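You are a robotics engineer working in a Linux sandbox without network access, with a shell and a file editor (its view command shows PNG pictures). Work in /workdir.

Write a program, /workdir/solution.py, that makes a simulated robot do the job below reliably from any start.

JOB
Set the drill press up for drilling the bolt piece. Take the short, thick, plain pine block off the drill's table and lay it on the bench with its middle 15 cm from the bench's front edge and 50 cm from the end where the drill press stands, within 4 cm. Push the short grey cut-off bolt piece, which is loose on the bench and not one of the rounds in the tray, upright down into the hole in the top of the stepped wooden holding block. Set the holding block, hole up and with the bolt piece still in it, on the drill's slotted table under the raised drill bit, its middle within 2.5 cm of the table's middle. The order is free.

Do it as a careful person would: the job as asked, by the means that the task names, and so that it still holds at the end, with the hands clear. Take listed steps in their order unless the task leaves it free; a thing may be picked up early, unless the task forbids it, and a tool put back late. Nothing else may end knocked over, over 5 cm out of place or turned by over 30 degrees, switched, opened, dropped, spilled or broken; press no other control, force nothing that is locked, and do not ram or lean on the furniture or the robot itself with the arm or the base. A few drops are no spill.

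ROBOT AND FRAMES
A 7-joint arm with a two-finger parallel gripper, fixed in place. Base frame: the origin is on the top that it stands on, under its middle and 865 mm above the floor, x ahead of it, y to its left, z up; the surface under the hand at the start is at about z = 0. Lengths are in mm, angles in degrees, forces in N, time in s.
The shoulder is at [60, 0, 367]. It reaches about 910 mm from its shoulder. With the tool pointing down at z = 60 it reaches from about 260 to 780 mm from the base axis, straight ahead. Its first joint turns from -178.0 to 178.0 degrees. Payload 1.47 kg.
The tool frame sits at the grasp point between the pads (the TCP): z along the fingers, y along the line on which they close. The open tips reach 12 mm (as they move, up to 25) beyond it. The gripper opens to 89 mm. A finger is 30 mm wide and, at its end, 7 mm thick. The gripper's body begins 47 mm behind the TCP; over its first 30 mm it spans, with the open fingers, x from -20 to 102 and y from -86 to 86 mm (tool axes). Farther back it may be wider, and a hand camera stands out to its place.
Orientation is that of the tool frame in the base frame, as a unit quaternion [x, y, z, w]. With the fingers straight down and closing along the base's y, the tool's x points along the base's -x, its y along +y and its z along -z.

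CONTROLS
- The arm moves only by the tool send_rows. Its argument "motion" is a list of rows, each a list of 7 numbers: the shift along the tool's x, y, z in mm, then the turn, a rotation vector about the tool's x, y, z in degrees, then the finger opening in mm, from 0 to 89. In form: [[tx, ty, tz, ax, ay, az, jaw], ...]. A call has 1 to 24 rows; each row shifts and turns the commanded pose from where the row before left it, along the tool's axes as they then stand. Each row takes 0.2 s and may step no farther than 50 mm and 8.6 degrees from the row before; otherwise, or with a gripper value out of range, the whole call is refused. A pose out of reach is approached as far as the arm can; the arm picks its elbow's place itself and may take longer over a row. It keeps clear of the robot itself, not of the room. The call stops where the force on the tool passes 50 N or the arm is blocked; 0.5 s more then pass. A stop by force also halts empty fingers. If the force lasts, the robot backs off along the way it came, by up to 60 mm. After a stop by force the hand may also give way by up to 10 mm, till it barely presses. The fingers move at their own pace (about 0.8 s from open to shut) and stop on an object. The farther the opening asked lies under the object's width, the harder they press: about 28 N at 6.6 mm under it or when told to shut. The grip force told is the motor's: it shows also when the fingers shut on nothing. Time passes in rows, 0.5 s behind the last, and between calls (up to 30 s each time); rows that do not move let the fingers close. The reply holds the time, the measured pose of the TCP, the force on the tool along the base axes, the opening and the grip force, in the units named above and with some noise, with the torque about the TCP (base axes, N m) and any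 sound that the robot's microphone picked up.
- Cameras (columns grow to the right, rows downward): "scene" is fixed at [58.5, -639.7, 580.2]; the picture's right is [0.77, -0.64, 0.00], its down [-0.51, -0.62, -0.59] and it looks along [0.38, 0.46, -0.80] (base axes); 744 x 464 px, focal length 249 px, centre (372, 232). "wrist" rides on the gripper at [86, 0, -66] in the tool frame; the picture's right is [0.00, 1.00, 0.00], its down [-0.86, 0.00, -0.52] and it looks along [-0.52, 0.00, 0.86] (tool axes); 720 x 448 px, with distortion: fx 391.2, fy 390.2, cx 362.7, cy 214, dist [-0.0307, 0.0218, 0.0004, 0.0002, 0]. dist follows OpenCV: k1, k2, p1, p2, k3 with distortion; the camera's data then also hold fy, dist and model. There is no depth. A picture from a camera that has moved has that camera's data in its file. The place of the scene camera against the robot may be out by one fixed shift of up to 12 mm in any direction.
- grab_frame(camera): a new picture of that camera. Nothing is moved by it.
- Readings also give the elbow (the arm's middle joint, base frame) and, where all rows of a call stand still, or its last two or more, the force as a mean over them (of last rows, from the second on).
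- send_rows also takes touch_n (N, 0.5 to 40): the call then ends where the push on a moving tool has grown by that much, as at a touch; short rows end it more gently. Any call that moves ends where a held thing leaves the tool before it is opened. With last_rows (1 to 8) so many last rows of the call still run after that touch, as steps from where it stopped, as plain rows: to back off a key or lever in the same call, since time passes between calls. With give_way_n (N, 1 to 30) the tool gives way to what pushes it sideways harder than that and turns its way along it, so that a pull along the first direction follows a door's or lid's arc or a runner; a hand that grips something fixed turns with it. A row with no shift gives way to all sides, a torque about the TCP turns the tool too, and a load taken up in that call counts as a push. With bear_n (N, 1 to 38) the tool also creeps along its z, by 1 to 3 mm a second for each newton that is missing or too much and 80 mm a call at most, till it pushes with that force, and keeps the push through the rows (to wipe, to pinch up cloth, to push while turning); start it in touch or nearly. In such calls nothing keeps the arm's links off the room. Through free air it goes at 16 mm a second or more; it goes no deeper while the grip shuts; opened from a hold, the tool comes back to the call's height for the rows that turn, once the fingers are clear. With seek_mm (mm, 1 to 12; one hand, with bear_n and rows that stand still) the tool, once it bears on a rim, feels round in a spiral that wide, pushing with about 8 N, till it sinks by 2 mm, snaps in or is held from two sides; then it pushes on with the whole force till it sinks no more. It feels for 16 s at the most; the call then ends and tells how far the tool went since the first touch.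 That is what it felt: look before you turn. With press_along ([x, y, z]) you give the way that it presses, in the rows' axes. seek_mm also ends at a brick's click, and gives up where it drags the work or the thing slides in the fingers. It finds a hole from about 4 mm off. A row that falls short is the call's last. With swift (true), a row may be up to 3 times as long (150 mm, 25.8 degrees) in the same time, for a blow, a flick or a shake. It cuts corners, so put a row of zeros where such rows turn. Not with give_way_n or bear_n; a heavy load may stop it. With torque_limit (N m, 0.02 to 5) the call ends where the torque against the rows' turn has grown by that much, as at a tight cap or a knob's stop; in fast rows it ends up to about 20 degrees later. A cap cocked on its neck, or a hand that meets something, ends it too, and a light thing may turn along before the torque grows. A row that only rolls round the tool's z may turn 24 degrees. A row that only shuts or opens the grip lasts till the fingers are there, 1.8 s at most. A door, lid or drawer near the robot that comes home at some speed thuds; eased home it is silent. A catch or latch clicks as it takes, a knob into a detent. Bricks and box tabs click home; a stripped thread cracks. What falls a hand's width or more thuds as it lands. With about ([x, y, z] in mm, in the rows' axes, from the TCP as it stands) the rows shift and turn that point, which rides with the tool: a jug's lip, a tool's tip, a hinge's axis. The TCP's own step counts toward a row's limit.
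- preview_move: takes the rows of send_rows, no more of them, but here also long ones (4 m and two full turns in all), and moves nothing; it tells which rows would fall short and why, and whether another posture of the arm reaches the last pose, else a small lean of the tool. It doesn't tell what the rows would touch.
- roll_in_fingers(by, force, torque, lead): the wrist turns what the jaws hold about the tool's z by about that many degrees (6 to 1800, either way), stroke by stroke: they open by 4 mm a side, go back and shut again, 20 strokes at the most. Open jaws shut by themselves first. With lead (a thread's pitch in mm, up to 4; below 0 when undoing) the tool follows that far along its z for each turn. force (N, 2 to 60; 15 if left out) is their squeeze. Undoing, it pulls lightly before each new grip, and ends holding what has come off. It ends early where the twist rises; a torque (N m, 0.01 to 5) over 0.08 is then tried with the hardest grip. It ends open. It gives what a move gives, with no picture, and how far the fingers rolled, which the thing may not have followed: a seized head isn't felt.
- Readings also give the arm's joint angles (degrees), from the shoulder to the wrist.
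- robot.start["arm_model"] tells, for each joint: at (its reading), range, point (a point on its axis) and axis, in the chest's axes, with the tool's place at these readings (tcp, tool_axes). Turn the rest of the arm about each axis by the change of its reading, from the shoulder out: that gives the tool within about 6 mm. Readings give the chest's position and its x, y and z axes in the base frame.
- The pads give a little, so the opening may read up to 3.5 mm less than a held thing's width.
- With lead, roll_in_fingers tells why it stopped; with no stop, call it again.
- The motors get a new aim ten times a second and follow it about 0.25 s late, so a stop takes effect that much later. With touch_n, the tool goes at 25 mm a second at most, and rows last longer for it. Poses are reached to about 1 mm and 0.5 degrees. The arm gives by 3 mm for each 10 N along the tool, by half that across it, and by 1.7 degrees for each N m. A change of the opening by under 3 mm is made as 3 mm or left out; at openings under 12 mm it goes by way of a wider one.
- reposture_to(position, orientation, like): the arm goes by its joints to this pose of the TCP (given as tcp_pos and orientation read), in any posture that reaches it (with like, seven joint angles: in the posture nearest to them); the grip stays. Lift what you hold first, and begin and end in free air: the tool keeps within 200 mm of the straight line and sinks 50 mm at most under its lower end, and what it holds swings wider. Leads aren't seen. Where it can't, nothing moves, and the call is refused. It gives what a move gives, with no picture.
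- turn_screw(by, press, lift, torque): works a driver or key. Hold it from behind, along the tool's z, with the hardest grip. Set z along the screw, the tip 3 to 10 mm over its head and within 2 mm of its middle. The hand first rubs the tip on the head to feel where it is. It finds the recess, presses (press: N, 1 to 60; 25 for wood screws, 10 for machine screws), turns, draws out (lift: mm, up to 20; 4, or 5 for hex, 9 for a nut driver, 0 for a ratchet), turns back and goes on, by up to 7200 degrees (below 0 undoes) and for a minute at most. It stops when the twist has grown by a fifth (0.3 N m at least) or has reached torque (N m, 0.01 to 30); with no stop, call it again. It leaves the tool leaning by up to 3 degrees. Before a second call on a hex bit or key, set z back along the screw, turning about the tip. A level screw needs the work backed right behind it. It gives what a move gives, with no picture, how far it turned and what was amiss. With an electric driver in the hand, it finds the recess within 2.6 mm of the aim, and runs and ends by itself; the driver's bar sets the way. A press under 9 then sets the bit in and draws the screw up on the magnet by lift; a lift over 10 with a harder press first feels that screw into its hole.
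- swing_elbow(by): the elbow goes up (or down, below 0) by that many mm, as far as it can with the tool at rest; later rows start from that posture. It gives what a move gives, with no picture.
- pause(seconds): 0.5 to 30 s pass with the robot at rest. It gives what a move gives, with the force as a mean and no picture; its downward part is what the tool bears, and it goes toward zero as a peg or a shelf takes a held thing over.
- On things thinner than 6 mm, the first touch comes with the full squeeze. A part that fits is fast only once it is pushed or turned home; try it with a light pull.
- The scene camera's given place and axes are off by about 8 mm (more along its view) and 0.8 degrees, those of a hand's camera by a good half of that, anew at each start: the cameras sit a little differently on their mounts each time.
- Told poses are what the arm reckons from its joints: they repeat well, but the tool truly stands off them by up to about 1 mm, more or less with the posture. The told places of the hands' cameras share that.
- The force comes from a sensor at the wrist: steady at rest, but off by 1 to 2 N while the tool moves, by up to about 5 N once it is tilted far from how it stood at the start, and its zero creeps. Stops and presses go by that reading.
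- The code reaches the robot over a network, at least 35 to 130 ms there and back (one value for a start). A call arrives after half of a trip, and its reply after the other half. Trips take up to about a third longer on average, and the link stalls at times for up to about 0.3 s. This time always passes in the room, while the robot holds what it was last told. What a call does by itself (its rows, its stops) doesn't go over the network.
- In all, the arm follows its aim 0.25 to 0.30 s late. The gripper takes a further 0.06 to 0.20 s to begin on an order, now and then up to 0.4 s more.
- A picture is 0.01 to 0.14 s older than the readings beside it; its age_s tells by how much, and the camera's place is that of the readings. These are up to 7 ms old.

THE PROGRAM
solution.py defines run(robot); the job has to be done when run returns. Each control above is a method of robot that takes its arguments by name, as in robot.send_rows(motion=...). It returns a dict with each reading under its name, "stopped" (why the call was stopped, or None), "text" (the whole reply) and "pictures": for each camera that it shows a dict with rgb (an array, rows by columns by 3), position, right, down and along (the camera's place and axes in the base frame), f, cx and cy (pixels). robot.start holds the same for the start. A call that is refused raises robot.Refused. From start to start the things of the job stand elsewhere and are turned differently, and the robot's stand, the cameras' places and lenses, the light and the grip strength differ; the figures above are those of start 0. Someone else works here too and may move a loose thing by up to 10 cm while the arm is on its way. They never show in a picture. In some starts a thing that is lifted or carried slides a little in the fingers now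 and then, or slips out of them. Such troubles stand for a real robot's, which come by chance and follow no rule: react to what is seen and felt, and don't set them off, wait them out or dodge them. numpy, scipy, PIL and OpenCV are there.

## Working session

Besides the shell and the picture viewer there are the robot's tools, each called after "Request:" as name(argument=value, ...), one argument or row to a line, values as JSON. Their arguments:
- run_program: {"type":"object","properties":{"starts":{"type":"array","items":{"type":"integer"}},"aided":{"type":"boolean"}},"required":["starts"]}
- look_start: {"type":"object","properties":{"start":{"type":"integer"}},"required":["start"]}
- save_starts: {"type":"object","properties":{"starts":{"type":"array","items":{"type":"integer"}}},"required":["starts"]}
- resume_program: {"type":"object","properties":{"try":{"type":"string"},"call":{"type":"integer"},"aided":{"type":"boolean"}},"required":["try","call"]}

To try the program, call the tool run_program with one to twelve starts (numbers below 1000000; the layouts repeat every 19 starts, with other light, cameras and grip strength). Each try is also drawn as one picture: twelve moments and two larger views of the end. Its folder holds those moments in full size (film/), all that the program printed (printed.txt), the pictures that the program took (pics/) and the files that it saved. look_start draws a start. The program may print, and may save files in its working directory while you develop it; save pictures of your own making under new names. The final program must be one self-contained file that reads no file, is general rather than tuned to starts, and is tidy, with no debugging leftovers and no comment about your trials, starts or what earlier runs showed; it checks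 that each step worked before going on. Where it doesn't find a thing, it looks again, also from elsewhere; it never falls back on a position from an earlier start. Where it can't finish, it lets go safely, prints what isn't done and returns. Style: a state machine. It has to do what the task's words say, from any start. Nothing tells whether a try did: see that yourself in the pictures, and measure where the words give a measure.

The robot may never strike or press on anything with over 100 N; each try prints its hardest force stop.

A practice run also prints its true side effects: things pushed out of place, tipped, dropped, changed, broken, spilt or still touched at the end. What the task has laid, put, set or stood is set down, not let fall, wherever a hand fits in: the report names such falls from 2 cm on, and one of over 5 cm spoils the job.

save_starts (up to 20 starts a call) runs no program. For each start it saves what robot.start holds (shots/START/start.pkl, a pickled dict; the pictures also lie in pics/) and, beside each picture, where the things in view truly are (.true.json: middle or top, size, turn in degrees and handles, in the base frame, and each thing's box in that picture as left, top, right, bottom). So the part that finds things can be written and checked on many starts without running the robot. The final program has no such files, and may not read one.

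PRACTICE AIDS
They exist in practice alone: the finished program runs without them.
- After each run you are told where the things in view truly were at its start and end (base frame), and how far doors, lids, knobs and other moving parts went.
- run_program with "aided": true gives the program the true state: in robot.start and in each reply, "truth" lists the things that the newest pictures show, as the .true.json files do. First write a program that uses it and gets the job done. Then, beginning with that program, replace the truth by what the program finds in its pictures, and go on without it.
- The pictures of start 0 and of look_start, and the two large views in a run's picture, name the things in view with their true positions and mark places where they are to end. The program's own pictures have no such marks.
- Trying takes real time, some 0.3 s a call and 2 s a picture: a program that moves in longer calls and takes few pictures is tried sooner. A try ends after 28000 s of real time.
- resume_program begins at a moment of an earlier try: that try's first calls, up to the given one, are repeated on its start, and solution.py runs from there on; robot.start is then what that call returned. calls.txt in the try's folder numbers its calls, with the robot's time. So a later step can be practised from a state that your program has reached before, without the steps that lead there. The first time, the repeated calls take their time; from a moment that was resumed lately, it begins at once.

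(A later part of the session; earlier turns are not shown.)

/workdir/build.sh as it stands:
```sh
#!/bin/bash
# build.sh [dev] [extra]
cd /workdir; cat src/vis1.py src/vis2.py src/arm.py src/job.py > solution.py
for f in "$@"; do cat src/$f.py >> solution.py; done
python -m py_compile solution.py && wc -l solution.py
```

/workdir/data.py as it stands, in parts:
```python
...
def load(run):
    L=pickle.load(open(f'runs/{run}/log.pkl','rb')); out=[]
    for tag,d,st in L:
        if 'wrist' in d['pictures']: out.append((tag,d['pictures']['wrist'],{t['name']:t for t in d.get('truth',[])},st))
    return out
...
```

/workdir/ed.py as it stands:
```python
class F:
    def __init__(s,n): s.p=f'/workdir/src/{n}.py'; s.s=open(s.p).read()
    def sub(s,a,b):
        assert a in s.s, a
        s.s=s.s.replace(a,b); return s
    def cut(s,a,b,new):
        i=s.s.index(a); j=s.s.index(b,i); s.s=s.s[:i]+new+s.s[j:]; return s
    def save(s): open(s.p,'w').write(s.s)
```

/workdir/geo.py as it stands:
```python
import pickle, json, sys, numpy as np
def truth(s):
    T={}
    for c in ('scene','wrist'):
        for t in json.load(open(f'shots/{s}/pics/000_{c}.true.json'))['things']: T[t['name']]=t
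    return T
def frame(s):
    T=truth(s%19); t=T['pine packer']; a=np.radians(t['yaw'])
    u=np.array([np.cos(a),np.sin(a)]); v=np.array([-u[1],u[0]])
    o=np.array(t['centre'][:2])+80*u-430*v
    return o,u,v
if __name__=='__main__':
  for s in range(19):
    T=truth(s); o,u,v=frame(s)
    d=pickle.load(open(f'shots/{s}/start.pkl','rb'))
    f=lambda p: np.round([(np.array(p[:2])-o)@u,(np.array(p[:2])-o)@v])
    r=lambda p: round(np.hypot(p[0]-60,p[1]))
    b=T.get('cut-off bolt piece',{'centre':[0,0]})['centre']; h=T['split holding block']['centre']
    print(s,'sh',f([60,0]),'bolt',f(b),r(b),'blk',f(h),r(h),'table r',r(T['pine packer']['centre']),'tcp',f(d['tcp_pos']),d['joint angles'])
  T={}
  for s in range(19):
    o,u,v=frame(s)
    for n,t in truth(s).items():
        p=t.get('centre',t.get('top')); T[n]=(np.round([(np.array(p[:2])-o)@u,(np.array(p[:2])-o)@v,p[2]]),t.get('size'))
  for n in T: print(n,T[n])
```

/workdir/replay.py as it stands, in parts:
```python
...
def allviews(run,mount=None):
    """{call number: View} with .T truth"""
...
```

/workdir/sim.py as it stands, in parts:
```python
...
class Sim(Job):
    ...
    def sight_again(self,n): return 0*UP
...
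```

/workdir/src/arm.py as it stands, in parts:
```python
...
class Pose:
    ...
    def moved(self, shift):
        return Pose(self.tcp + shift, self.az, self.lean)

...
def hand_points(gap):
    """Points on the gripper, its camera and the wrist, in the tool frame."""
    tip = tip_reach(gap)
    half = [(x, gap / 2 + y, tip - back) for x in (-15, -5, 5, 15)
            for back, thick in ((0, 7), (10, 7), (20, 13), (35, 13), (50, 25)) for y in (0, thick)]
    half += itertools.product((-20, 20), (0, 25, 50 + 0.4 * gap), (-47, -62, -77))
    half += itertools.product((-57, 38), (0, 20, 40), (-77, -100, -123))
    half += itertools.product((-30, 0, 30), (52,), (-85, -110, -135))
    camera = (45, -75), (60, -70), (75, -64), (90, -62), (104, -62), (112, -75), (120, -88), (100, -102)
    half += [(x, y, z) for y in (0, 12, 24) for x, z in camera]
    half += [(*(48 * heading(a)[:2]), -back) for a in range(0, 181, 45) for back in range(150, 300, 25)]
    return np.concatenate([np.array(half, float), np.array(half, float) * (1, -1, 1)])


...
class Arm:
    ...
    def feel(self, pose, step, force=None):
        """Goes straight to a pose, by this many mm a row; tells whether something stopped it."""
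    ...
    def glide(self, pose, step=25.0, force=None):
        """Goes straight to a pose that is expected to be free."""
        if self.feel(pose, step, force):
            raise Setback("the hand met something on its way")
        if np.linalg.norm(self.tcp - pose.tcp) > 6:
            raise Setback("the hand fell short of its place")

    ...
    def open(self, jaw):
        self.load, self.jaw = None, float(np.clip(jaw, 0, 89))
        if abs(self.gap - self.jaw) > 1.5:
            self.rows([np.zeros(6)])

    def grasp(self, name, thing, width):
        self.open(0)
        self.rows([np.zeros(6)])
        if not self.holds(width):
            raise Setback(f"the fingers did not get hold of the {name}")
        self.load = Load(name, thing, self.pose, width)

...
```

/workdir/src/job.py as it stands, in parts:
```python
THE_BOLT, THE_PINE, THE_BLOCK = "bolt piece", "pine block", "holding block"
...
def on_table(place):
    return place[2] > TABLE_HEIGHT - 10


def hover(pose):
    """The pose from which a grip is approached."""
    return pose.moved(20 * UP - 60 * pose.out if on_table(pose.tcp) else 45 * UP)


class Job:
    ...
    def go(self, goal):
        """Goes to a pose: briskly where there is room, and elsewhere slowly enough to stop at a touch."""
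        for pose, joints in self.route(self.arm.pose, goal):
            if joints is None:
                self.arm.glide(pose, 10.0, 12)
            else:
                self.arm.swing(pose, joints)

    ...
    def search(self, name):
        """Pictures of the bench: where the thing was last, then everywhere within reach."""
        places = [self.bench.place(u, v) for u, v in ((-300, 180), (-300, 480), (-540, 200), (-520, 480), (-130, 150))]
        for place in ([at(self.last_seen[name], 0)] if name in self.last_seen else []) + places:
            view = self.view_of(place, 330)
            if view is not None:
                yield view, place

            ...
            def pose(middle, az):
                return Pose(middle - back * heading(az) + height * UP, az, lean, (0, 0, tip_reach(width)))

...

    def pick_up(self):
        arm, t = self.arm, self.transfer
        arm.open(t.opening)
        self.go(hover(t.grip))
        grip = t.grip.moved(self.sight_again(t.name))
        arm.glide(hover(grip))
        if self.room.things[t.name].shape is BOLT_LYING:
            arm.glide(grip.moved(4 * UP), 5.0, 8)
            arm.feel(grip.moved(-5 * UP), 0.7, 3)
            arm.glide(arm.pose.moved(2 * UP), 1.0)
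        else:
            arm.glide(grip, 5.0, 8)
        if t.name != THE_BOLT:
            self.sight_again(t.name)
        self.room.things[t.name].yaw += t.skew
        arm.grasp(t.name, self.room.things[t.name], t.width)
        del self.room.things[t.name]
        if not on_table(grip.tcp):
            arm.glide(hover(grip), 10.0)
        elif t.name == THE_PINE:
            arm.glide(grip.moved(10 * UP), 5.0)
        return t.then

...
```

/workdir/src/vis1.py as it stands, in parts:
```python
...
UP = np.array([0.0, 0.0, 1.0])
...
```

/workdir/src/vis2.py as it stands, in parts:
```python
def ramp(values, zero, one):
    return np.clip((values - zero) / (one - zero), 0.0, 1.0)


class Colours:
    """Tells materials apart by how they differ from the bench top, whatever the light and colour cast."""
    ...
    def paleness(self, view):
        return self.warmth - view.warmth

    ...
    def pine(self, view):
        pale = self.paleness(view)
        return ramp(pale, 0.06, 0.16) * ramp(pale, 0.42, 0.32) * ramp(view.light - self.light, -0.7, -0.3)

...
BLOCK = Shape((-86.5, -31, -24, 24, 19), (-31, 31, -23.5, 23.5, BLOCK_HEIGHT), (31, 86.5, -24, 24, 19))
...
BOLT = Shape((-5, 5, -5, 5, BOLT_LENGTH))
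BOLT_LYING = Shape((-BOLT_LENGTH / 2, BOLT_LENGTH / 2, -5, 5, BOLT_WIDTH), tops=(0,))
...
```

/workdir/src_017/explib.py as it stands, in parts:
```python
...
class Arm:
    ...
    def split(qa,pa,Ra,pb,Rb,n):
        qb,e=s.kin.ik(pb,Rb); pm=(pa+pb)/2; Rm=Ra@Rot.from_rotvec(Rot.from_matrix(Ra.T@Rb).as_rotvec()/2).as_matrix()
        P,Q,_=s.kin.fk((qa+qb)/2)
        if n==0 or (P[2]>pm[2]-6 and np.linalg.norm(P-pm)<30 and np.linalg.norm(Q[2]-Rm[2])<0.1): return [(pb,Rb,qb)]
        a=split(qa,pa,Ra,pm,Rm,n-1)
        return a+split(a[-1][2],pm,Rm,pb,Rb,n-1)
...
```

Request:
run_program(
  starts=[60,61,62,63,64,65],
  aided=true,
)

```text
start 60: the program ran to its end; ended at 142 s after 106 calls; force stops 0; side effects: none; picture: runs/018_start60/film.png
truly, at the start (base frame, mm): pine packer middle [764.0, -367.0, 151.0], turned -45.0 degrees; workbench top [184.0, 240.0, 0.0], turned -45.0 degrees; cut-off bolt piece middle [368.0, -230.0, 14.0], turned 35.0 degrees; holding block bore top [463.0, -326.0, 23.0], turned -45.0 degrees; split holding block middle [460.0, -321.0, 23.0], turned -45.0 degrees; top of the drill table top [778.0, -353.0, 135.0], turned -45.0 degrees; quill lock lever middle [716.0, -348.0, 407.0], turned to 90.0 degrees (shut 0.0, open 90.0); clamp screw middle [443.0, -209.0, 13.0], turned to -0.0 degrees (shut -6120.0, open 10440.0); clamp pad middle [376.0, -142.0, 12.0], slid to 0.0 (shut -34.0, open 58.0); rusty screw clamp middle [394.0, -108.0, 12.0], turned -45.0 degrees; start button middle [733.0, -394.0, 424.0], slid to -0.0 (shut 0.0, open 4.0); steel round middle [578.0, -97.0, 9.0], turned 70.0 degrees; chuck collar middle [787.0, -360.0, 350.0], turned to -0.0 degrees (shut 0.0, open 360.0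); speed dial middle [742.0, -413.0, 454.0], turned to -0.0 degrees (shut 0.0, open 220.0); chuck sleeve middle [787.0, -360.0, 326.0], turned to 0.0 degrees (shut -290.0, open 700.0); steel round middle [608.0, -86.0, 9.0], turned 30.0 degrees
truly, at the end (base frame, mm): pine packer middle [271.0, -264.0, 16.0], turned -135.0 degrees; workbench top [184.0, 240.0, 0.0], turned -45.0 degrees; cut-off bolt piece middle [368.0, -230.0, 14.0], turned 35.0 degrees; holding block bore top [463.0, -326.0, 23.0], turned -45.0 degrees; split holding block middle [460.0, -322.0, 23.0], turned -45.0 degrees; top of the drill table top [778.0, -353.0, 135.0], turned -45.0 degrees; clamp pad middle [376.0, -142.0, 12.0], slid to 0.0 (shut -34.0, open 58.0); clamp screw middle [443.0, -209.0, 13.0], turned to -0.0 degrees (shut -6120.0, open 10440.0); rusty screw clamp middle [394.0, -108.0, 12.0], turned -45.0 degrees; right bench drawer middle [411.0, -339.0, -122.0], slid to 0.0 (shut 0.0, open 340.0); vice screw middle [248.0, 63.0, 43.0], turned to -0.0 degrees (shut -4200.0, open 3540.0); steel round middle [578.0, -97.0, 9.0], turned 70.0 degrees; thread tap middle [403.0, 57.0, 9.0], turned 35.0 degrees; aluminium round middle [644.0, -173.0, 9.0], turned 57.0 degrees; steel round middle [608.0, -86.0, 9.0], turned 30.0 degrees; brass round middle [625.0, -112.0, 9.0], turned 115.0 degrees
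truly, parts that move: quill lock lever turns from 0 (shut) to 90 (open) degrees: 90 at the start, 90 to 90 on the way, 90 at the end; clamp screw turns from -6120 (shut) to 10440 (open) degrees: -0 at the start, -0 to -0 on the way, -0 at the end; clamp pad slides from -34 (shut) to 58 (open) mm: 0 at the start, 0 to 0 on the way, 0 at the end; start button slides from 0 (shut) to 4 (open) mm: -0 at the start, -0 to -0 on the way, -0 at the end; chuck collar turns from 0 (shut) to 360 (open) degrees: -0 at the start, -0 to -0 on the way, -0 at the end; speed dial turns from 0 (shut) to 220 (open) degrees: -0 at the start, -0 to -0 on the way, -0 at the end; chuck sleeve turns from -290 (shut) to 700 (open) degrees: 0 at the start, 0 to 0 on the way, 0 at the end; stop button slides from 0 (shut) to 4 (open) mm: -0 at the start, -0 to -0 on the way, -0 at the end
put_down: the pine block slipped out of the fingers
The drill press is set up.

start 61: the program ran to its end; ended at 359 s after 279 calls; force stops 0; side effects: none; picture: runs/018_start61/film.png
truly, at the start (base frame, mm): pine packer middle [728.0, -332.0, 151.0], turned -45.0 degrees; cut-off bolt piece middle [701.0, -142.0, 14.0], turned -39.0 degrees; holding block bore top [444.0, -417.0, 23.0], turned -45.0 degrees; split holding block middle [441.0, -413.0, 23.0], turned -45.0 degrees; top of the drill table top [743.0, -318.0, 135.0], turned -45.0 degrees; quill lock lever middle [681.0, -313.0, 407.0], turned to 90.0 degrees (shut 0.0, open 90.0); start button middle [697.0, -359.0, 424.0], slid to -0.0 (shut 0.0, open 4.0); speed dial middle [707.0, -377.0, 454.0], turned to -0.0 degrees (shut 0.0, open 220.0); chuck collar middle [751.0, -324.0, 350.0], turned to -0.0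 degrees (shut 0.0, open 360.0); stop button middle [726.0, -384.0, 424.0], slid to -0.0 (shut 0.0, open 4.0); chuck sleeve middle [751.0, -324.0, 326.0], turned to 0.0 degrees (shut -290.0, open 700.0); 9.5 mm drill bit middle [751.0, -324.0, 260.0], turned -45.0 degrees; clamp screw middle [407.0, -174.0, 13.0], turned to -0.0 degrees (shut -6120.0, open 10440.0); clamp pad middle [340.0, -107.0, 12.0], slid to 0.0 (shut -34.0, open 58.0); rusty screw clamp middle [358.0, -73.0, 12.0], turned -45.0 degrees; steel round middle [542.0, -62.0, 9.0], turned 70.0 degrees
truly, at the end (base frame, mm): pine packer middle [233.0, -230.0, 16.0], turned -135.0 degrees; holding block bore top [444.0, -419.0, 23.0], turned -45.0 degrees; split holding block middle [441.0, -415.0, 23.0], turned -45.0 degrees; top of the drill table top [743.0, -318.0, 135.0], turned -45.0 degrees; clamp screw middle [407.0, -174.0, 13.0], turned to -0.0 degrees (shut -6120.0, open 10440.0); clamp pad middle [340.0, -107.0, 12.0], slid to 0.0 (shut -34.0, open 58.0); rusty screw clamp middle [358.0, -73.0, 12.0], turned -45.0 degrees; right bench drawer middle [376.0, -303.0, -122.0], slid to 0.0 (shut 0.0, open 340.0); vice screw middle [213.0, 99.0, 43.0], turned to -0.0 degrees (shut -4200.0, open 3540.0); stock tray middle [594.0, -85.0, 8.0], turned -45.0 degrees; thread tap middle [368.0, 93.0, 9.0], turned 35.0 degrees
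truly, parts that move: quill lock lever turns from 0 (shut) to 90 (open) degrees: 90 at the start, 90 to 90 on the way, 90 at the end; start button slides from 0 (shut) to 4 (open) mm: -0 at the start, -0 to -0 on the way, -0 at the end; speed dial turns from 0 (shut) to 220 (open) degrees: -0 at the start, -0 to -0 on the way, -0 at the end; chuck collar turns from 0 (shut) to 360 (open) degrees: -0 at the start, -0 to -0 on the way, -0 at the end; stop button slides from 0 (shut) to 4 (open) mm: -0 at the start, -0 to -0 on the way, -0 at the end; chuck sleeve turns from -290 (shut) to 700 (open) degrees: 0 at the start, 0 to 0 on the way, 0 at the end; clamp screw turns from -6120 (shut) to 10440 (open) degrees: -0 at the start, -0 to -0 on the way, -0 at the end; clamp pad slides from -34 (shut) to 58 (open) mm: 0 at the start, 0 to 0 on the way, 0 at the end
put_down: the pine block slipped out of the fingers
pick_up: the pine block has moved
pick_up: the hand met something on its way
pick_up: the hand met something on its way
find_pine: there is no room for a grip
The drill press is set up.

start 62: the program ran to its end; ended at 301 s after 244 calls; force stops 0; side effects: none; picture: runs/018_start62/film.png
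truly, at the start (base frame, mm): pine packer middle [764.0, -367.0, 151.0], turned -45.0 degrees; workbench top [184.0, 240.0, 0.0], turned -45.0 degrees; cut-off bolt piece middle [530.0, -147.0, 14.0], turned 165.0 degrees; holding block bore top [435.0, -385.0, 23.0], turned -45.0 degrees; split holding block middle [432.0, -381.0, 23.0], turned -45.0 degrees; top of the drill table top [778.0, -353.0, 135.0], turned -45.0 degrees; rusty screw clamp middle [394.0, -108.0, 12.0], turned -45.0 degrees; clamp pad middle [376.0, -142.0, 12.0], slid to 0.0 (shut -34.0, open 58.0); clamp screw middle [443.0, -209.0, 13.0], turned to -0.0 degrees (shut -6120.0, open 10440.0); quill lock lever middle [716.0, -348.0, 407.0], turned to 90.0 degrees (shut 0.0, open 90.0); steel round middle [578.0, -97.0, 9.0], turned 70.0 degrees; steel round middle [608.0, -86.0, 9.0], turned 30.0 degrees; brass round middle [625.0, -112.0, 9.0], turned 115.0 degrees; stock tray middle [629.0, -120.0, 8.0], turned -45.0 degrees; thread tap middle [403.0, 57.0, 9.0], turned 35.0 degrees; dip pot middle [587.0, 64.0, 25.0], turned -45.0 degrees
truly, at the end (base frame, mm): pine packer middle [269.0, -268.0, 16.0], turned -135.0 degrees; workbench top [184.0, 240.0, 0.0], turned -45.0 degrees; holding block bore top [435.0, -385.0, 23.0], turned -45.0 degrees; split holding block middle [432.0, -381.0, 23.0], turned -45.0 degrees; top of the drill table top [778.0, -353.0, 135.0], turned -45.0 degrees; clamp pad middle [376.0, -142.0, 12.0], slid to 0.0 (shut -34.0, open 58.0); clamp screw middle [443.0, -209.0, 13.0], turned to -0.0 degrees (shut -6120.0, open 10440.0); rusty screw clamp middle [394.0, -108.0, 12.0], turned -45.0 degrees; right bench drawer middle [411.0, -339.0, -122.0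], slid to 0.0 (shut 0.0, open 340.0); vice screw middle [248.0, 63.0, 43.0], turned to -0.0 degrees (shut -4200.0, open 3540.0); steel round middle [578.0, -97.0, 9.0], turned 70.0 degrees; thread tap middle [403.0, 57.0, 9.0], turned 35.0 degrees; aluminium round middle [644.0, -173.0, 9.0], turned 57.0 degrees; steel round middle [608.0, -86.0, 9.0], turned 30.0 degrees; brass round middle [625.0, -112.0, 9.0], turned 115.0 degrees; stock tray middle [629.0, -120.0, 8.0], turned -45.0 degrees
truly, parts that move: clamp pad slides from -34 (shut) to 58 (open) mm: 0 at the start, 0 to 0 on the way, 0 at the end; clamp screw turns from -6120 (shut) to 10440 (open) degrees: -0 at the start, -0 to -0 on the way, -0 at the end; quill lock lever turns from 0 (shut) to 90 (open) degrees: 90 at the start, 90 to 90 on the way, 90 at the end; start button slides from 0 (shut) to 4 (open) mm: -0 at the start, -0 to -0 on the way, -0 at the end; speed dial turns from 0 (shut) to 220 (open) degrees: -0 at the start, -0 to -0 on the way, -0 at the end; stop button slides from 0 (shut) to 4 (open) mm: -0 at the start, -0 to -0 on the way, -0 at the end; chuck collar turns from 0 (shut) to 360 (open) degrees: -0 at the start, -0 to -0 on the way, -0 at the end; chuck sleeve turns from -290 (shut) to 700 (open) degrees: 0 at the start, 0 to 0 on the way, 0 at the end
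put_down: the pine block slipped out of the fingers
The drill press is set up.

start 63: the program ran to its end; ended at 175 s after 142 calls; force stops 0; side effects: none; picture: runs/018_start63/film.png
truly, at the start (base frame, mm): pine packer middle [799.0, -403.0, 151.0], turned -45.0 degrees; workbench top [219.0, 205.0, 0.0], turned -45.0 degrees; cut-off bolt piece middle [719.0, -264.0, 14.0], turned 16.0 degrees; holding block bore top [446.0, -438.0, 23.0], turned -45.0 degrees; split holding block middle [443.0, -433.0, 23.0], turned -45.0 degrees; top of the drill table top [813.0, -389.0, 135.0], turned -45.0 degrees; rusty screw clamp middle [429.0, -143.0, 12.0], turned -45.0 degrees; thread tap middle [438.0, 22.0, 9.0], turned 35.0 degrees; clamp pad middle [411.0, -178.0, 12.0], slid to 0.0 (shut -34.0, open 58.0); vice screw middle [283.0, 28.0, 43.0], turned to -0.0 degrees (shut -4200.0, open 3540.0); centre punch middle [502.0, 78.0, 4.0], turned 45.0 degrees; dip pot middle [622.0, 29.0, 25.0], turned -45.0 degrees; steel round middle [613.0, -132.0, 9.0], turned 70.0 degrees; 12 mm drill bit middle [669.0, 123.0, 84.0], turned 75.0 degrees; clamp screw middle [478.0, -244.0, 13.0], turned to -0.0 degrees (shut -6120.0, open 10440.0); 10 mm drill bit middle [645.0, 147.0, 75.0], turned -5.0 degrees
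truly, at the end (base frame, mm): pine packer middle [304.0, -306.0, 16.0], turned 45.0 degrees; holding block bore top [446.0, -438.0, 23.0], turned -45.0 degrees; split holding block middle [443.0, -433.0, 23.0], turned -45.0 degrees; top of the drill table top [813.0, -389.0, 135.0], turned -45.0 degrees; clamp pad middle [411.0, -178.0, 12.0], slid to 0.0 (shut -34.0, open 58.0); clamp screw middle [478.0, -244.0, 13.0], turned to 0.0 degrees (shut -6120.0, open 10440.0); rusty screw clamp middle [429.0, -143.0, 12.0], turned -45.0 degrees; right bench drawer middle [446.0, -374.0, -122.0], slid to 0.0 (shut 0.0, open 340.0); drill vice middle [228.0, 83.0, 28.0], turned -45.0 degrees; stock tray middle [665.0, -155.0, 8.0], turned -45.0 degrees; middle bench drawer middle [93.0, -21.0, -122.0], slid to 0.0 (shut 0.0, open 340.0)
truly, parts that move: clamp pad slides from -34 (shut) to 58 (open) mm: 0 at the start, 0 to 0 on the way, 0 at the end; vice screw turns from -4200 (shut) to 3540 (open) degrees: -0 at the start, -0 to -0 on the way, -0 at the end; clamp screw turns from -6120 (shut) to 10440 (open) degrees: -0 at the start, -0 to -0 on the way, 0 at the end; quill lock lever turns from 0 (shut) to 90 (open) degrees: 90 at the start, 90 to 90 on the way, 90 at the end; start button slides from 0 (shut) to 4 (open) mm: -0 at the start, -0 to -0 on the way, -0 at the end; speed dial turns from 0 (shut) to 220 (open) degrees: -0 at the start, -0 to -0 on the way, -0 at the end; stop button slides from 0 (shut) to 4 (open) mm: -0 at the start, -0 to -0 on the way, -0 at the end; work lamp button slides from 0 (shut) to 3 (open) mm: -0 at the start, -0 to -0 on the way, -0 at the end
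put_down: the pine block slipped out of the fingers
pick_up: the pine block has moved
pick_up: the pine block has moved
The drill press is set up.

start 64: the program ran to its end; ended at 145 s after 116 calls; force stops 0; side effects: none; picture: runs/018_start64/film.png
truly, at the start (base frame, mm): pine packer middle [728.0, -332.0, 151.0], turned -45.0 degrees; workbench top [148.0, 276.0, 0.0], turned -45.0 degrees; cut-off bolt piece middle [433.0, -308.0, 14.0], turned -149.0 degrees; holding block bore top [494.0, -414.0, 23.0], turned -45.0 degrees; split holding block middle [490.0, -410.0, 23.0], turned -45.0 degrees; top of the drill table top [743.0, -318.0, 135.0], turned -45.0 degrees; 12 mm drill bit middle [598.0, 194.0, 84.0], turned 75.0 degrees; work lamp button middle [714.0, 318.0, 285.0], slid to -0.0 (shut 0.0, open 3.0); 10 mm drill bit middle [574.0, 218.0, 75.0], turned -5.0 degrees; 8 mm drill bit middle [526.0, 266.0, 67.0], turned -85.0 degrees; dip pot middle [552.0, 99.0, 25.0], turned -45.0 degrees; 7 mm drill bit middle [502.0, 290.0, 63.0], turned -125.0 degrees; thread tap middle [368.0, 93.0, 9.0], turned 35.0 degrees; centre punch middle [431.0, 149.0, 4.0], turned 45.0 degrees; 6 mm drill bit middle [478.0, 314.0, 55.0], turned -165.0 degrees; rusty screw clamp middle [358.0, -73.0, 12.0], turned -45.0 degrees
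truly, at the end (base frame, mm): pine packer middle [235.0, -230.0, 16.0], turned 45.0 degrees; workbench top [148.0, 276.0, 0.0], turned -45.0 degrees; cut-off bolt piece middle [433.0, -308.0, 14.0], turned -149.0 degrees; holding block bore top [494.0, -414.0, 23.0], turned -45.0 degrees; split holding block middle [490.0, -410.0, 23.0], turned -45.0 degrees; top of the drill table top [743.0, -318.0, 135.0], turned -45.0 degrees; clamp screw middle [407.0, -174.0, 13.0], turned to 0.0 degrees (shut -6120.0, open 10440.0); clamp pad middle [340.0, -107.0, 12.0], slid to 0.0 (shut -34.0, open 58.0); rusty screw clamp middle [358.0, -73.0, 12.0], turned -45.0 degrees; right bench drawer middle [376.0, -303.0, -122.0], slid to 0.0 (shut 0.0, open 340.0); steel round middle [542.0, -62.0, 9.0], turned 70.0 degrees; vice screw middle [213.0, 99.0, 43.0], turned to -0.0 degrees (shut -4200.0, open 3540.0); aluminium round middle [608.0, -137.0, 9.0], turned 57.0 degrees; stock tray middle [594.0, -85.0, 8.0], turned -45.0 degrees; thread tap middle [368.0, 93.0, 9.0], turned 35.0 degrees; brass round middle [628.0, -81.0, 9.0], turned 37.0 degrees
truly, parts that move: work lamp button slides from 0 (shut) to 3 (open) mm: -0 at the start, -0 to -0 on the way, -0 at the end; quill lock lever turns from 0 (shut) to 90 (open) degrees: 90 at the start, 90 to 90 on the way, 90 at the end; start button slides from 0 (shut) to 4 (open) mm: -0 at the start, -0 to -0 on the way, -0 at the end; speed dial turns from 0 (shut) to 220 (open) degrees: -0 at the start, -0 to -0 on the way, -0 at the end; stop button slides from 0 (shut) to 4 (open) mm: -0 at the start, -0 to -0 on the way, -0 at the end; quill slides from -36 (shut) to 14 (open) mm: -36 at the start, -36 to -36 on the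 way, -36 at the end; chuck collar turns from 0 (shut) to 360 (open) degrees: -0 at the start, -0 to -0 on the way, -0 at the end; chuck sleeve turns from -290 (shut) to 700 (open) degrees: 0 at the start, 0 to 0 on the way, 0 at the end
put_down: the pine block slipped out of the fingers
The drill press is set up.

start 65: the program ran to its end; ended at 173 s after 131 calls; force stops 0; side effects: none; picture: runs/018_start65/film.png
truly, at the start (base frame, mm): pine packer middle [693.0, -297.0, 151.0], turned -45.0 degrees; cut-off bolt piece middle [503.0, -201.0, 14.0], turned -148.0 degrees; holding block bore top [342.0, -399.0, 23.0], turned -45.0 degrees; split holding block middle [339.0, -394.0, 23.0], turned -45.0 degrees; top of the drill table top [707.0, -283.0, 135.0], turned -45.0 degrees; quill lock lever middle [645.0, -278.0, 407.0], turned to 90.0 degrees (shut 0.0, open 90.0); start button middle [662.0, -324.0, 424.0], slid to -0.0 (shut 0.0, open 4.0); speed dial middle [671.0, -342.0, 454.0], turned to -0.0 degrees (shut 0.0, open 220.0); stop button middle [691.0, -348.0, 424.0], slid to -0.0 (shut 0.0, open 4.0); quill middle [716.0, -289.0, 427.0], slid to -36.0 (shut -36.0, open 14.0); chuck collar middle [716.0, -289.0, 350.0], turned to -0.0 degrees (shut 0.0, open 360.0); chuck sleeve middle [716.0, -289.0, 326.0], turned to 0.0 degrees (shut -290.0, open 700.0); 9.5 mm drill bit middle [716.0, -289.0, 260.0], turned -45.0 degrees
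truly, at the end (base frame, mm): pine packer middle [200.0, -191.0, 16.0], turned 45.0 degrees; cut-off bolt piece middle [503.0, -201.0, 14.0], turned -148.0 degrees; holding block bore top [342.0, -399.0, 23.0], turned -45.0 degrees; split holding block middle [339.0, -394.0, 23.0], turned -45.0 degrees; top of the drill table top [707.0, -283.0, 135.0], turned -45.0 degrees; clamp pad middle [305.0, -72.0, 12.0], slid to 0.0 (shut -34.0, open 58.0); clamp screw middle [372.0, -138.0, 13.0], turned to -0.0 degrees (shut -6120.0, open 10440.0); rusty screw clamp middle [323.0, -37.0, 12.0], turned -45.0 degrees; vice screw middle [177.0, 134.0, 43.0], turned to -0.0 degrees (shut -4200.0, open 3540.0); thread tap middle [332.0, 128.0, 9.0], turned 35.0 degrees; drill vice middle [122.0, 189.0, 28.0], turned -45.0 degrees; middle bench drawer middle [-14.0, 85.0, -122.0], slid to 0.0 (shut 0.0, open 340.0); steel round middle [507.0, -26.0, 9.0], turned 70.0 degrees
truly, parts that move: quill lock lever turns from 0 (shut) to 90 (open) degrees: 90 at the start, 90 to 90 on the way, 90 at the end; start button slides from 0 (shut) to 4 (open) mm: -0 at the start, -0 to -0 on the way, -0 at the end; speed dial turns from 0 (shut) to 220 (open) degrees: -0 at the start, -0 to -0 on the way, -0 at the end; stop button slides from 0 (shut) to 4 (open) mm: -0 at the start, -0 to -0 on the way, -0 at the end; quill slides from -36 (shut) to 14 (open) mm: -36 at the start, -36 to -36 on the way, -36 at the end; chuck collar turns from 0 (shut) to 360 (open) degrees: -0 at the start, -0 to -0 on the way, -0 at the end; chuck sleeve turns from -290 (shut) to 700 (open) degrees: 0 at the start, 0 to 0 on the way, 0 at the end; feed handle turns from -122 (shut) to 48 (open) degrees: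 -121.3 at the start, -121.3 to -121.3 on the way, -121.3 at the end
pick_up: the pine block has moved
put_down: the pine block slipped out of the fingers
The drill press is set up.
```

```bash
cd /workdir && cat > pn.py <<'EOF'
import sys,re
key=sys.argv[1]; tag={'pine':'pin','holding':'spl','bolt':'cut'}[key]
for r in sys.argv[2:]:
    print('--',r); last=''; on=False; prev=''
    for l in open(f'runs/{r}/trace.txt'):
        m=re.search(tag+r' \[.*?\] y\S+ t\S+',l)
        if m: last=l.split()[0]+' '+m.group(0)
        if l.startswith('!!'):
            on=True; print(l.strip()[:80], ('<< '+re.sub(' +',' ',prev)[:95]) if 'met' in l else '')
        if on and 'note '+key in l: print(re.sub(' +',' ',l.strip()[5:]+' | '+last))
        if on and l.startswith('== put_down'): print('  put_down')
        prev=l.strip()
EOF
python pn.py pine 018_start61 018_start62 018_start63
```

```text
-- 018_start61
!! put_down: the pine block slipped out of the fingers 
pine block [-216.6 407.4 0. ] y211.4 s0.82 [75. 32. 45.] | 79 pin [-216.5 406.7 23. ] y-148 t90
pine block [-197.9 403.1 0. ] y394.8 s0.44 [75. 32. 45.] | 96 pin [-216.5 406.7 23. ] y-148 t90
!! pick_up: the pine block has moved 
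pine block [-216.6 407.4 0. ] y212.0 s0.75 [75. 32. 45.] | 109 pin [-216.5 406.7 23. ] y-148 t90
!! pick_up: the hand met something on its way << 124 send 5 {'touch_n': 12} t161 [-219.1 395.8 97.9] az32 l30 F [-1.1 -0.4 0.9] g 53.6 0.0 [-65 
pine block [-216.9 407.7 0. ] y32.0 s0.91 [75. 32. 45.] | 134 pin [-216.5 406.7 23. ] y-148 t90
pine block [-216.6 407.4 0. ] y32.4 s0.87 [75. 32. 45.] | 156 pin [-216.5 406.7 23. ] y-148 t90
pine block [-217. 407.9 0. ] y31.8 s0.92 [75. 32. 45.] | 160 pin [-216.5 406.7 23. ] y-148 t90
  put_down
pine block [-220.1 259.7 0. ] y52.8 s0.88 [75. 32. 45.] | 181 pin [-219.5 259.6 23. ] y-128 t90
pine block [-219.7 258.7 0. ] y51.8 s0.84 [75. 32. 45.] | 193 pin [-219.5 259.6 23. ] y-128 t90
!! pick_up: the hand met something on its way << 195 send 9 {'touch_n': 8} t251 [-232.2 256.8 36.4] az-37 l57 F [-0.9 -1.1 0. ] g 88.9 0.1 [-39 
pine block [-220.1 259.7 0. ] y231.6 s0.89 [75. 32. 45.] | 203 pin [-219.5 259.6 23. ] y-128 t90
!! find_pine: there is no room for a grip 
pine block [-220.1 259.7 0. ] y51.6 s0.89 [75. 32. 45.] | 214 pin [-219.5 259.6 23. ] y-128 t90
pine block [-219.7 258.7 0. ] y51.4 s0.84 [75. 32. 45.] | 226 pin [-219.5 259.6 23. ] y-128 t90
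pine block [-219.7 258.7 0. ] y52.0 s0.92 [75. 32. 45.] | 230 pin [-219.5 259.6 23. ] y-128 t90
  put_down
pine block [-370.9 110.7 0. ] y33.0 s0.94 [75. 45. 32.] | 249 pin [-370.2 110.5 16. ] y-146 t0
pine block [-371.2 110.4 0. ] y33.0 s0.92 [75. 45. 32.] | 257 pin [-370.2 110.5 16. ] y-146 t0
pine block [-371.5 110.1 0. ] y32.6 s0.89 [75. 45. 32.] | 261 pin [-370.2 110.5 16. ] y-146 t0
  put_down
pine block [-500.7 150.2 0. ] y44.0 s0.91 [75. 45. 32.] | 276 pin [-500.6 149. 16. ] y-135 t0
!! The drill press is set up. 
-- 018_start62
!! put_down: the pine block slipped out of the fingers 
pine block [-200.8 253.5 0. ] y-87.6 s0.84 [75. 45. 32.] | 51 pin [-79.3 430.7 151. ] y-45 t0
pine block [-201.2 253.1 0. ] y-86.8 s0.73 [75. 45. 32.] | 51 pin [-79.3 430.7 151. ] y-45 t0
pine block [-201.2 253.1 0. ] y-87.2 s0.61 [75. 45. 32.] | 51 pin [-79.3 430.7 151. ] y-45 t0
  put_down
pine block [-249.4 348. 0. ] y60.0 s0.87 [75. 45. 32.] | 117 pin [-249. 348.7 16. ] y-120 t180
pine block [-249.7 347.7 0. ] y59.8 s0.68 [75. 45. 32.] | 124 pin [-249. 348.7 16. ] y-120 t180
pine block [-249.7 347.2 0. ] y60.4 s0.83 [75. 45. 32.] | 128 pin [-249. 348.7 16. ] y-120 t180
  put_down
pine block [-460.5 108.6 0. ] y33.0 s0.95 [75. 32. 45.] | 146 pin [-459.7 109.7 23. ] y-147 t90
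pine block [-460.5 108.6 0. ] y32.4 s0.87 [75. 32. 45.] | 154 pin [-459.7 109.7 23. ] y-147 t90
pine block [-459.1 115.1 0. ] y35.0 s0.64 [75. 32. 45.] | 158 pin [-459.7 109.7 23. ] y-147 t90
  put_down
pine block [-251.3 352.5 0. ] y60.0 s0.78 [75. 32. 45.] | 179 pin [-250.4 352.9 23. ] y-120 t90
pine block [-251. 351.4 0. ] y60.0 s0.75 [75. 32. 45.] | 188 pin [-250.4 352.9 23. ] y-120 t90
pine block [-251.3 352.2 0. ] y59.0 s0.82 [75. 32. 45.] | 192 pin [-250.4 352.9 23. ] y-120 t90
  put_down
pine block [-460.4 109.7 0. ] y32.4 s0.94 [75. 45. 32.] | 213 pin [-459.7 111.1 16. ] y-147 t0
pine block [-459.7 110.5 0. ] y33.4 s0.90 [75. 45. 32.] | 222 pin [-459.7 111.1 16. ] y-147 t0
pine block [-461.6 103. 0. ] y32.8 s0.87 [75. 45. 32.] | 226 pin [-459.7 111.1 16. ] y-147 t0
  put_down
pine block [-500.1 149.9 0. ] y44.6 s0.91 [75. 45. 32.] | 241 pin [-499.3 150.7 16. ] y-135 t0
!! The drill press is set up. 
-- 018_start63
!! put_down: the pine block slipped out of the fingers 
pine block [-238.1 323.5 0. ] y-53.4 s0.83 [75. 45. 32.] | 65 pin [-239.2 324.7 16. ] y-53 t0
pine block [-238.8 322.8 0. ] y-53.8 s0.73 [75. 45. 32.] | 73 pin [-239.2 324.7 16. ] y-53 t0
pine block [-279.6 329.6 0. ] y-52.4 s0.67 [75. 45. 32.] | 77 pin [-239.2 324.7 16. ] y-53 t0
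!! pick_up: the pine block has moved 
pine block [-238.4 323.2 0. ] y-53.4 s0.84 [75. 45. 32.] | 86 pin [-239.2 324.7 16. ] y-53 t0
pine block [-238.5 323.4 0. ] y-53.8 s0.70 [75. 45. 32.] | 93 pin [-239.2 324.7 16. ] y-53 t0
pine block [-241.1 317.4 0. ] y-42.2 s0.45 [75. 45. 32.] | 97 pin [-239.2 324.7 16. ] y-53 t0
!! pick_up: the pine block has moved 
pine block [-238.3 323.1 0. ] y-53.6 s0.85 [75. 45. 32.] | 105 pin [-239.2 324.7 16. ] y-53 t0
pine block [-238. 323.1 0. ] y-53.8 s0.67 [75. 45. 32.] | 112 pin [-239.2 324.7 16. ] y-53 t0
pine block [-238. 323.1 0. ] y-52.8 s0.57 [75. 45. 32.] | 116 pin [-239.2 324.7 16. ] y-53 t0
  put_down
pine block [-499.1 146.5 0. ] y44.0 s0.91 [75. 45. 32.] | 139 pin [-498.7 148.6 16. ] y45 t0
!! The drill press is set up. 
```

```bash
cd /workdir && grep -E "^(12[1-5]|19[3-6]) " runs/018_start61/trace.txt | cut -c1-230; cat > t33.py <<'EOF'
from replay import *
rows=[]
for run,n in(('018_start63',77),('018_start63',97),('018_start61',96),('018_start62',158)):
    V=allviews(run); C=Colours(list(V.values())[:9]); v=V[n]
    g=lambda I,a,b:cv2.applyColorMap(np.uint8(255*ramp(np.float32(I),a,b)),cv2.COLORMAP_JET)
    rows.append(np.hstack([v.picture['rgb'][...,::-1],g(C.pine(v),0,1),g(C.paleness(v),-.2,.6),g(v.light-C.light,-1.4,.6)]))
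cv2.imwrite('v/a.png',cv2.resize(np.vstack(rows),None,fx=.45,fy=.45,interpolation=cv2.INTER_AREA))
st,log=pickle.load(open('runs/018_start61/log.pkl','rb'))
for n in (124,195): print(log[n-1][2]['stopped'])
EOF
python t33.py; grep -m1 "note holding" runs/018_start61/trace.txt
```

```text
121 repo 0  t155 [-223.2  385.   134. ] az-15 l19 F [ 0.4 -1.1  0.4] g 54.1 0.1 [-40  32  13 116  -8  14  -7] 
122 repo 0  t157 [-222.1  391.2  134.9] az8 l24 F [-0.2 -0.9  0.6] g 54.1 0.0 [-56  36  29 116   0  13 -43] 
123 repo 0  t158 [-219.2  396.   134.8] az32 l30 F [-0.1 -0.8  0.5] g 54.1 0.0 [-66  43  38 109   8  24 -78] 
124 send 5 {'touch_n': 12} t161 [-219.1  395.8   97.9] az32 l30 F [-1.1 -0.4  0.9] g 53.6 0.0 [-65  47  36 109   7  20 -78] stopped in row 5: the force on the tool changed by as much as was aske
125 send 5 {'touch_n': 12} t163 [-219.   395.9  143.3] az32 l30 F [-0.2 -1.   0.9] g 54.1 0.0 [-66  42  39 109   8  26 -77] 
193 PIC  pin [-219.5  259.6   23. ] y-128 t90 spl [-224.3  169.1   23. ] y-45 t0
194 send 1  t249 [-233.6  256.5   76.2] az-37 l57 F [-0.9 -1.3 -0.1] g 88.9 0.0 [-39  54   0 132  -1 -63  -1] 
195 send 9 {'touch_n': 8} t251 [-232.2  256.8   36.4] az-37 l57 F [-0.9 -1.1  0. ] g 88.9 0.1 [-39  62   0 126  -1 -65  -1] stopped in row 9: the force on the tool changed by as much as was aske
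196 send 5 {'touch_n': 12} t254 [-232.8  256.9   80.9] az-37 l57 F [-0.6 -1.2 -0.4] g 88.9 0.0 [-39  53   0 132  -2 -63   0] 
stopped in row 5: the force on the tool changed by as much as was asked; the commanded pose now lies on the row's line, as far along as the tool got
stopped in row 9: the force on the tool changed by as much as was asked; the commanded pose now lies on the row's line, as far along as the tool got
   note holding block [-223.5  167.8    0. ] y-45.6 s0.89 [173.   48.   46.5]
```

View /workdir/v/a.png

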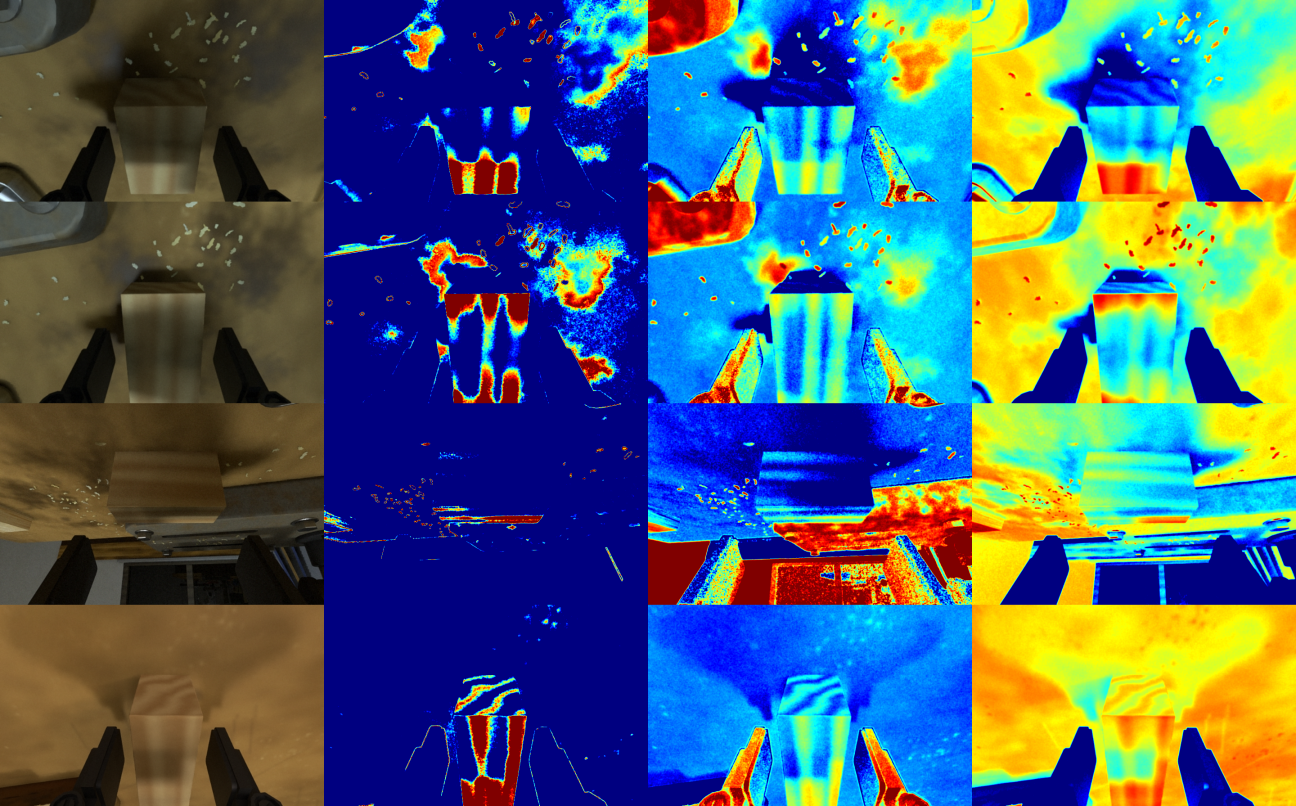

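```bash
cd /workdir && cat > e8.py <<'EOF'
from ed import F
F('job').cut('    def pick_up(self):','        del self.room.things[t.name]','''    def pick_up(self):
        """Grips the thing, after last looks at it wherever it stands out in the hand's shadow."""
        arm, t = self.arm, self.transfer
        shape = self.room.things[t.name].shape
        stands_out = shape in (BOLT, BOLT_LYING, BLOCK) or on_table(t.grip.tcp)
        arm.open(t.opening)
        self.go(hover(t.grip))
        grip = t.grip.moved(self.sight_again(t.name)) if stands_out else t.grip
        arm.glide(hover(grip))
        if shape is BOLT_LYING:
            arm.glide(grip.moved(4 * UP), 5.0, 8)
            arm.feel(grip.moved(-5 * UP), 0.7, 3)
            arm.glide(arm.pose.moved(2 * UP), 1.0)
        else:
            arm.glide(grip, 5.0, 8)
        if stands_out and t.name != THE_BOLT:
            self.sight_again(t.name)
        self.room.things[t.name].yaw += t.skew
        arm.grasp(t.name, self.room.things[t.name], t.width)
''').save()
F('arm').sub('(20, 13), (35, 13), (50, 25))','(20, 13), (35, 17), (50, 31))').sub('itertools.product((-20, 20), (0, 25, 50','itertools.product((-20, -7, 7, 20), (0, 25, 50').save()
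EOF
python e8.py; (timeout 200 python sim.py | grep -v "OK calls.*picks 3.*\[\]" | cut -c1-150;  for k in bolt block pine; do timeout 120 python fuzz.py $k 3 30 | cut -c1-190; done ) > f1.txt & (for k in lying fallen side; do timeout 170 python fuzz.py $k 3 24 | cut -c1-190; done) > f2.txt; wait; cat f1.txt f2.txt; ./build.sh dev preset
```

```text
bolt 30 of 30
block 30 of 30
pine 30 of 30
lying 24 of 24
fallen 24 of 24
15 side [173.  46.  48.] [-224.  286.    0.] y5 FAIL calls 67 picks 2 tilt 1 crept 50 10.0s ['find_bolt: there is no room for a grip']
16 side [173.  46.  48.] [-260.  315.    0.] y-12 FAIL calls 68 picks 2 tilt 1 crept 50 10.3s ['find_bolt: there is no room for a grip']
16 side [173.  46.  48.] [-219.  246.    0.] y-6 FAIL calls 68 picks 2 tilt 1 crept 50 10.7s ['find_bolt: there is no room for a grip']
16 side [173.  46.  48.] [-252.  213.    0.] y-25 FAIL calls 68 picks 2 tilt 1 crept 50 10.6s ['find_bolt: there is no room for a grip']
15 side [173.  46.  48.] [-158.  213.    0.] y5 FAIL calls 67 picks 2 tilt 1 crept 50 10.0s ['find_bolt: there is no room for a grip']
side 19 of 24
1566 solution.py
```

Request:
resume_program(
  try="017_start57",
  call=324,
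  aided=true,
)

```text
start 57: the program ran to its end; ended at 432 s after 0 calls; force stops 0; side effects: jig tipped; jig was dropped, not set down; split holding block was let fall 15 cm into its place; picture: runs/019_start57/film.png
truly, at the start (base frame, mm): pine packer middle [728.0, -403.0, 151.0], turned -45.0 degrees; workbench top [148.0, 205.0, 0.0], turned -45.0 degrees; cut-off bolt piece middle [544.0, -384.0, 14.0], turned -86.0 degrees; holding block bore top [444.0, -434.0, 23.0], turned -45.0 degrees; split holding block middle [441.0, -430.0, 23.0], turned -45.0 degrees; top of the drill table top [743.0, -389.0, 135.0], turned -45.0 degrees; quill lock lever middle [681.0, -384.0, 407.0], turned to 90.0 degrees (shut 0.0, open 90.0); 12 mm drill bit middle [598.0, 123.0, 84.0], turned 75.0 degrees; rusty screw clamp middle [358.0, -143.0, 12.0], turned -45.0 degrees; steel round middle [542.0, -132.0, 9.0], turned 70.0 degrees; dip pot middle [552.0, 29.0, 25.0], turned -45.0 degrees; start button middle [697.0, -430.0, 424.0], slid to -0.0 (shut 0.0, open 4.0); steel round middle [572.0, -122.0, 9.0], turned 30.0 degrees; 10 mm drill bit middle [574.0, 147.0, 75.0], turned -5.0 degrees; brass round middle [590.0, -148.0, 9.0], turned 115.0 degrees; thread tap middle [368.0, 22.0, 9.0], turned 35.0 degrees
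truly, at the end (base frame, mm): pine packer middle [235.0, -302.0, 16.0], turned -136.0 degrees; workbench top [148.0, 205.0, 0.0], turned -45.0 degrees; cut-off bolt piece middle [569.0, -514.0, 5.0], turned -56.0 degrees; holding block bore top [540.0, -547.0, 25.0], turned -28.0 degrees; split holding block middle [536.0, -543.0, 25.0], turned -28.0 degrees; top of the drill table top [743.0, -389.0, 135.0], turned -45.0 degrees; 9.5 mm drill bit middle [751.0, -395.0, 260.0], turned -45.0 degrees; drill table middle [759.0, -369.0, 126.0], turned to 0.0 degrees (shut 0.0, open 60.0); chuck sleeve middle [751.0, -395.0, 326.0], turned to 0.0 degrees (shut -290.0, open 700.0); chuck collar middle [751.0, -395.0, 350.0], turned to -0.0 degrees (shut 0.0, open 360.0); quill lock lever middle [681.0, -384.0, 407.0], turned to 90.0 degrees (shut 0.0, open 90.0); start button middle [697.0, -430.0, 424.0], slid to -0.0 (shut 0.0, open 4.0); stop button middle [726.0, -454.0, 424.0], slid to -0.0 (shut 0.0, open 4.0); table collar middle [835.0, -296.0, 108.0], slid to -0.0 (shut 0.0, open 130.0); speed dial middle [707.0, -448.0, 454.0], turned to -0.0 degrees (shut 0.0, open 220.0); stock tray middle [594.0, -155.0, 8.0], turned -45.0 degrees
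truly, parts that move: quill lock lever turns from 0 (shut) to 90 (open) degrees: 90 at the start, 90 to 90 on the way, 90 at the end; start button slides from 0 (shut) to 4 (open) mm: -0 at the start, -0 to -0 on the way, -0 at the end; speed dial turns from 0 (shut) to 220 (open) degrees: -0 at the start, -0 to -0 on the way, -0 at the end; stop button slides from 0 (shut) to 4 (open) mm: -0 at the start, -0 to -0 on the way, -0 at the end; chuck collar turns from 0 (shut) to 360 (open) degrees: -0 at the start, -0 to -0 on the way, -0 at the end; chuck sleeve turns from -290 (shut) to 700 (open) degrees: 0 at the start, 0 to 0 on the way, 0 at the end; clamp screw turns from -6120 (shut) to 10440 (open) degrees: -0 at the start, -0 to -0 on the way, -0 at the end; work lamp button slides from 0 (shut) to 3 (open) mm: -0 at the start, -0 to -0 on the way, -0 at the end
Traceback (most recent call last):
  File "solution.py", line 1560, in run
    try: _run(spy)
         ~~~~^^^^^
  File "solution.py", line 1501, in run
    job = Job(robot)
  File "solution.py", line 1565, in _pre
    _init(self, r); self.done = {THE_BOLT, THE_PINE}; self.fallen = {THE_BLOCK}; self.visits['insert_bolt'] = 1
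    ~~~~~^^^^^^^^^
  File "solution.py", line 859, in __init__
    self.arm = Arm(robot)
               ~~~^^^^^^^
  File "solution.py", line 690, in __init__
    camera = robot.start["pictures"]["wrist"]
             ~~~~~~~~~~~~~~~~~~~~~~~^^^^^^^^^
KeyError: 'wrist'
```

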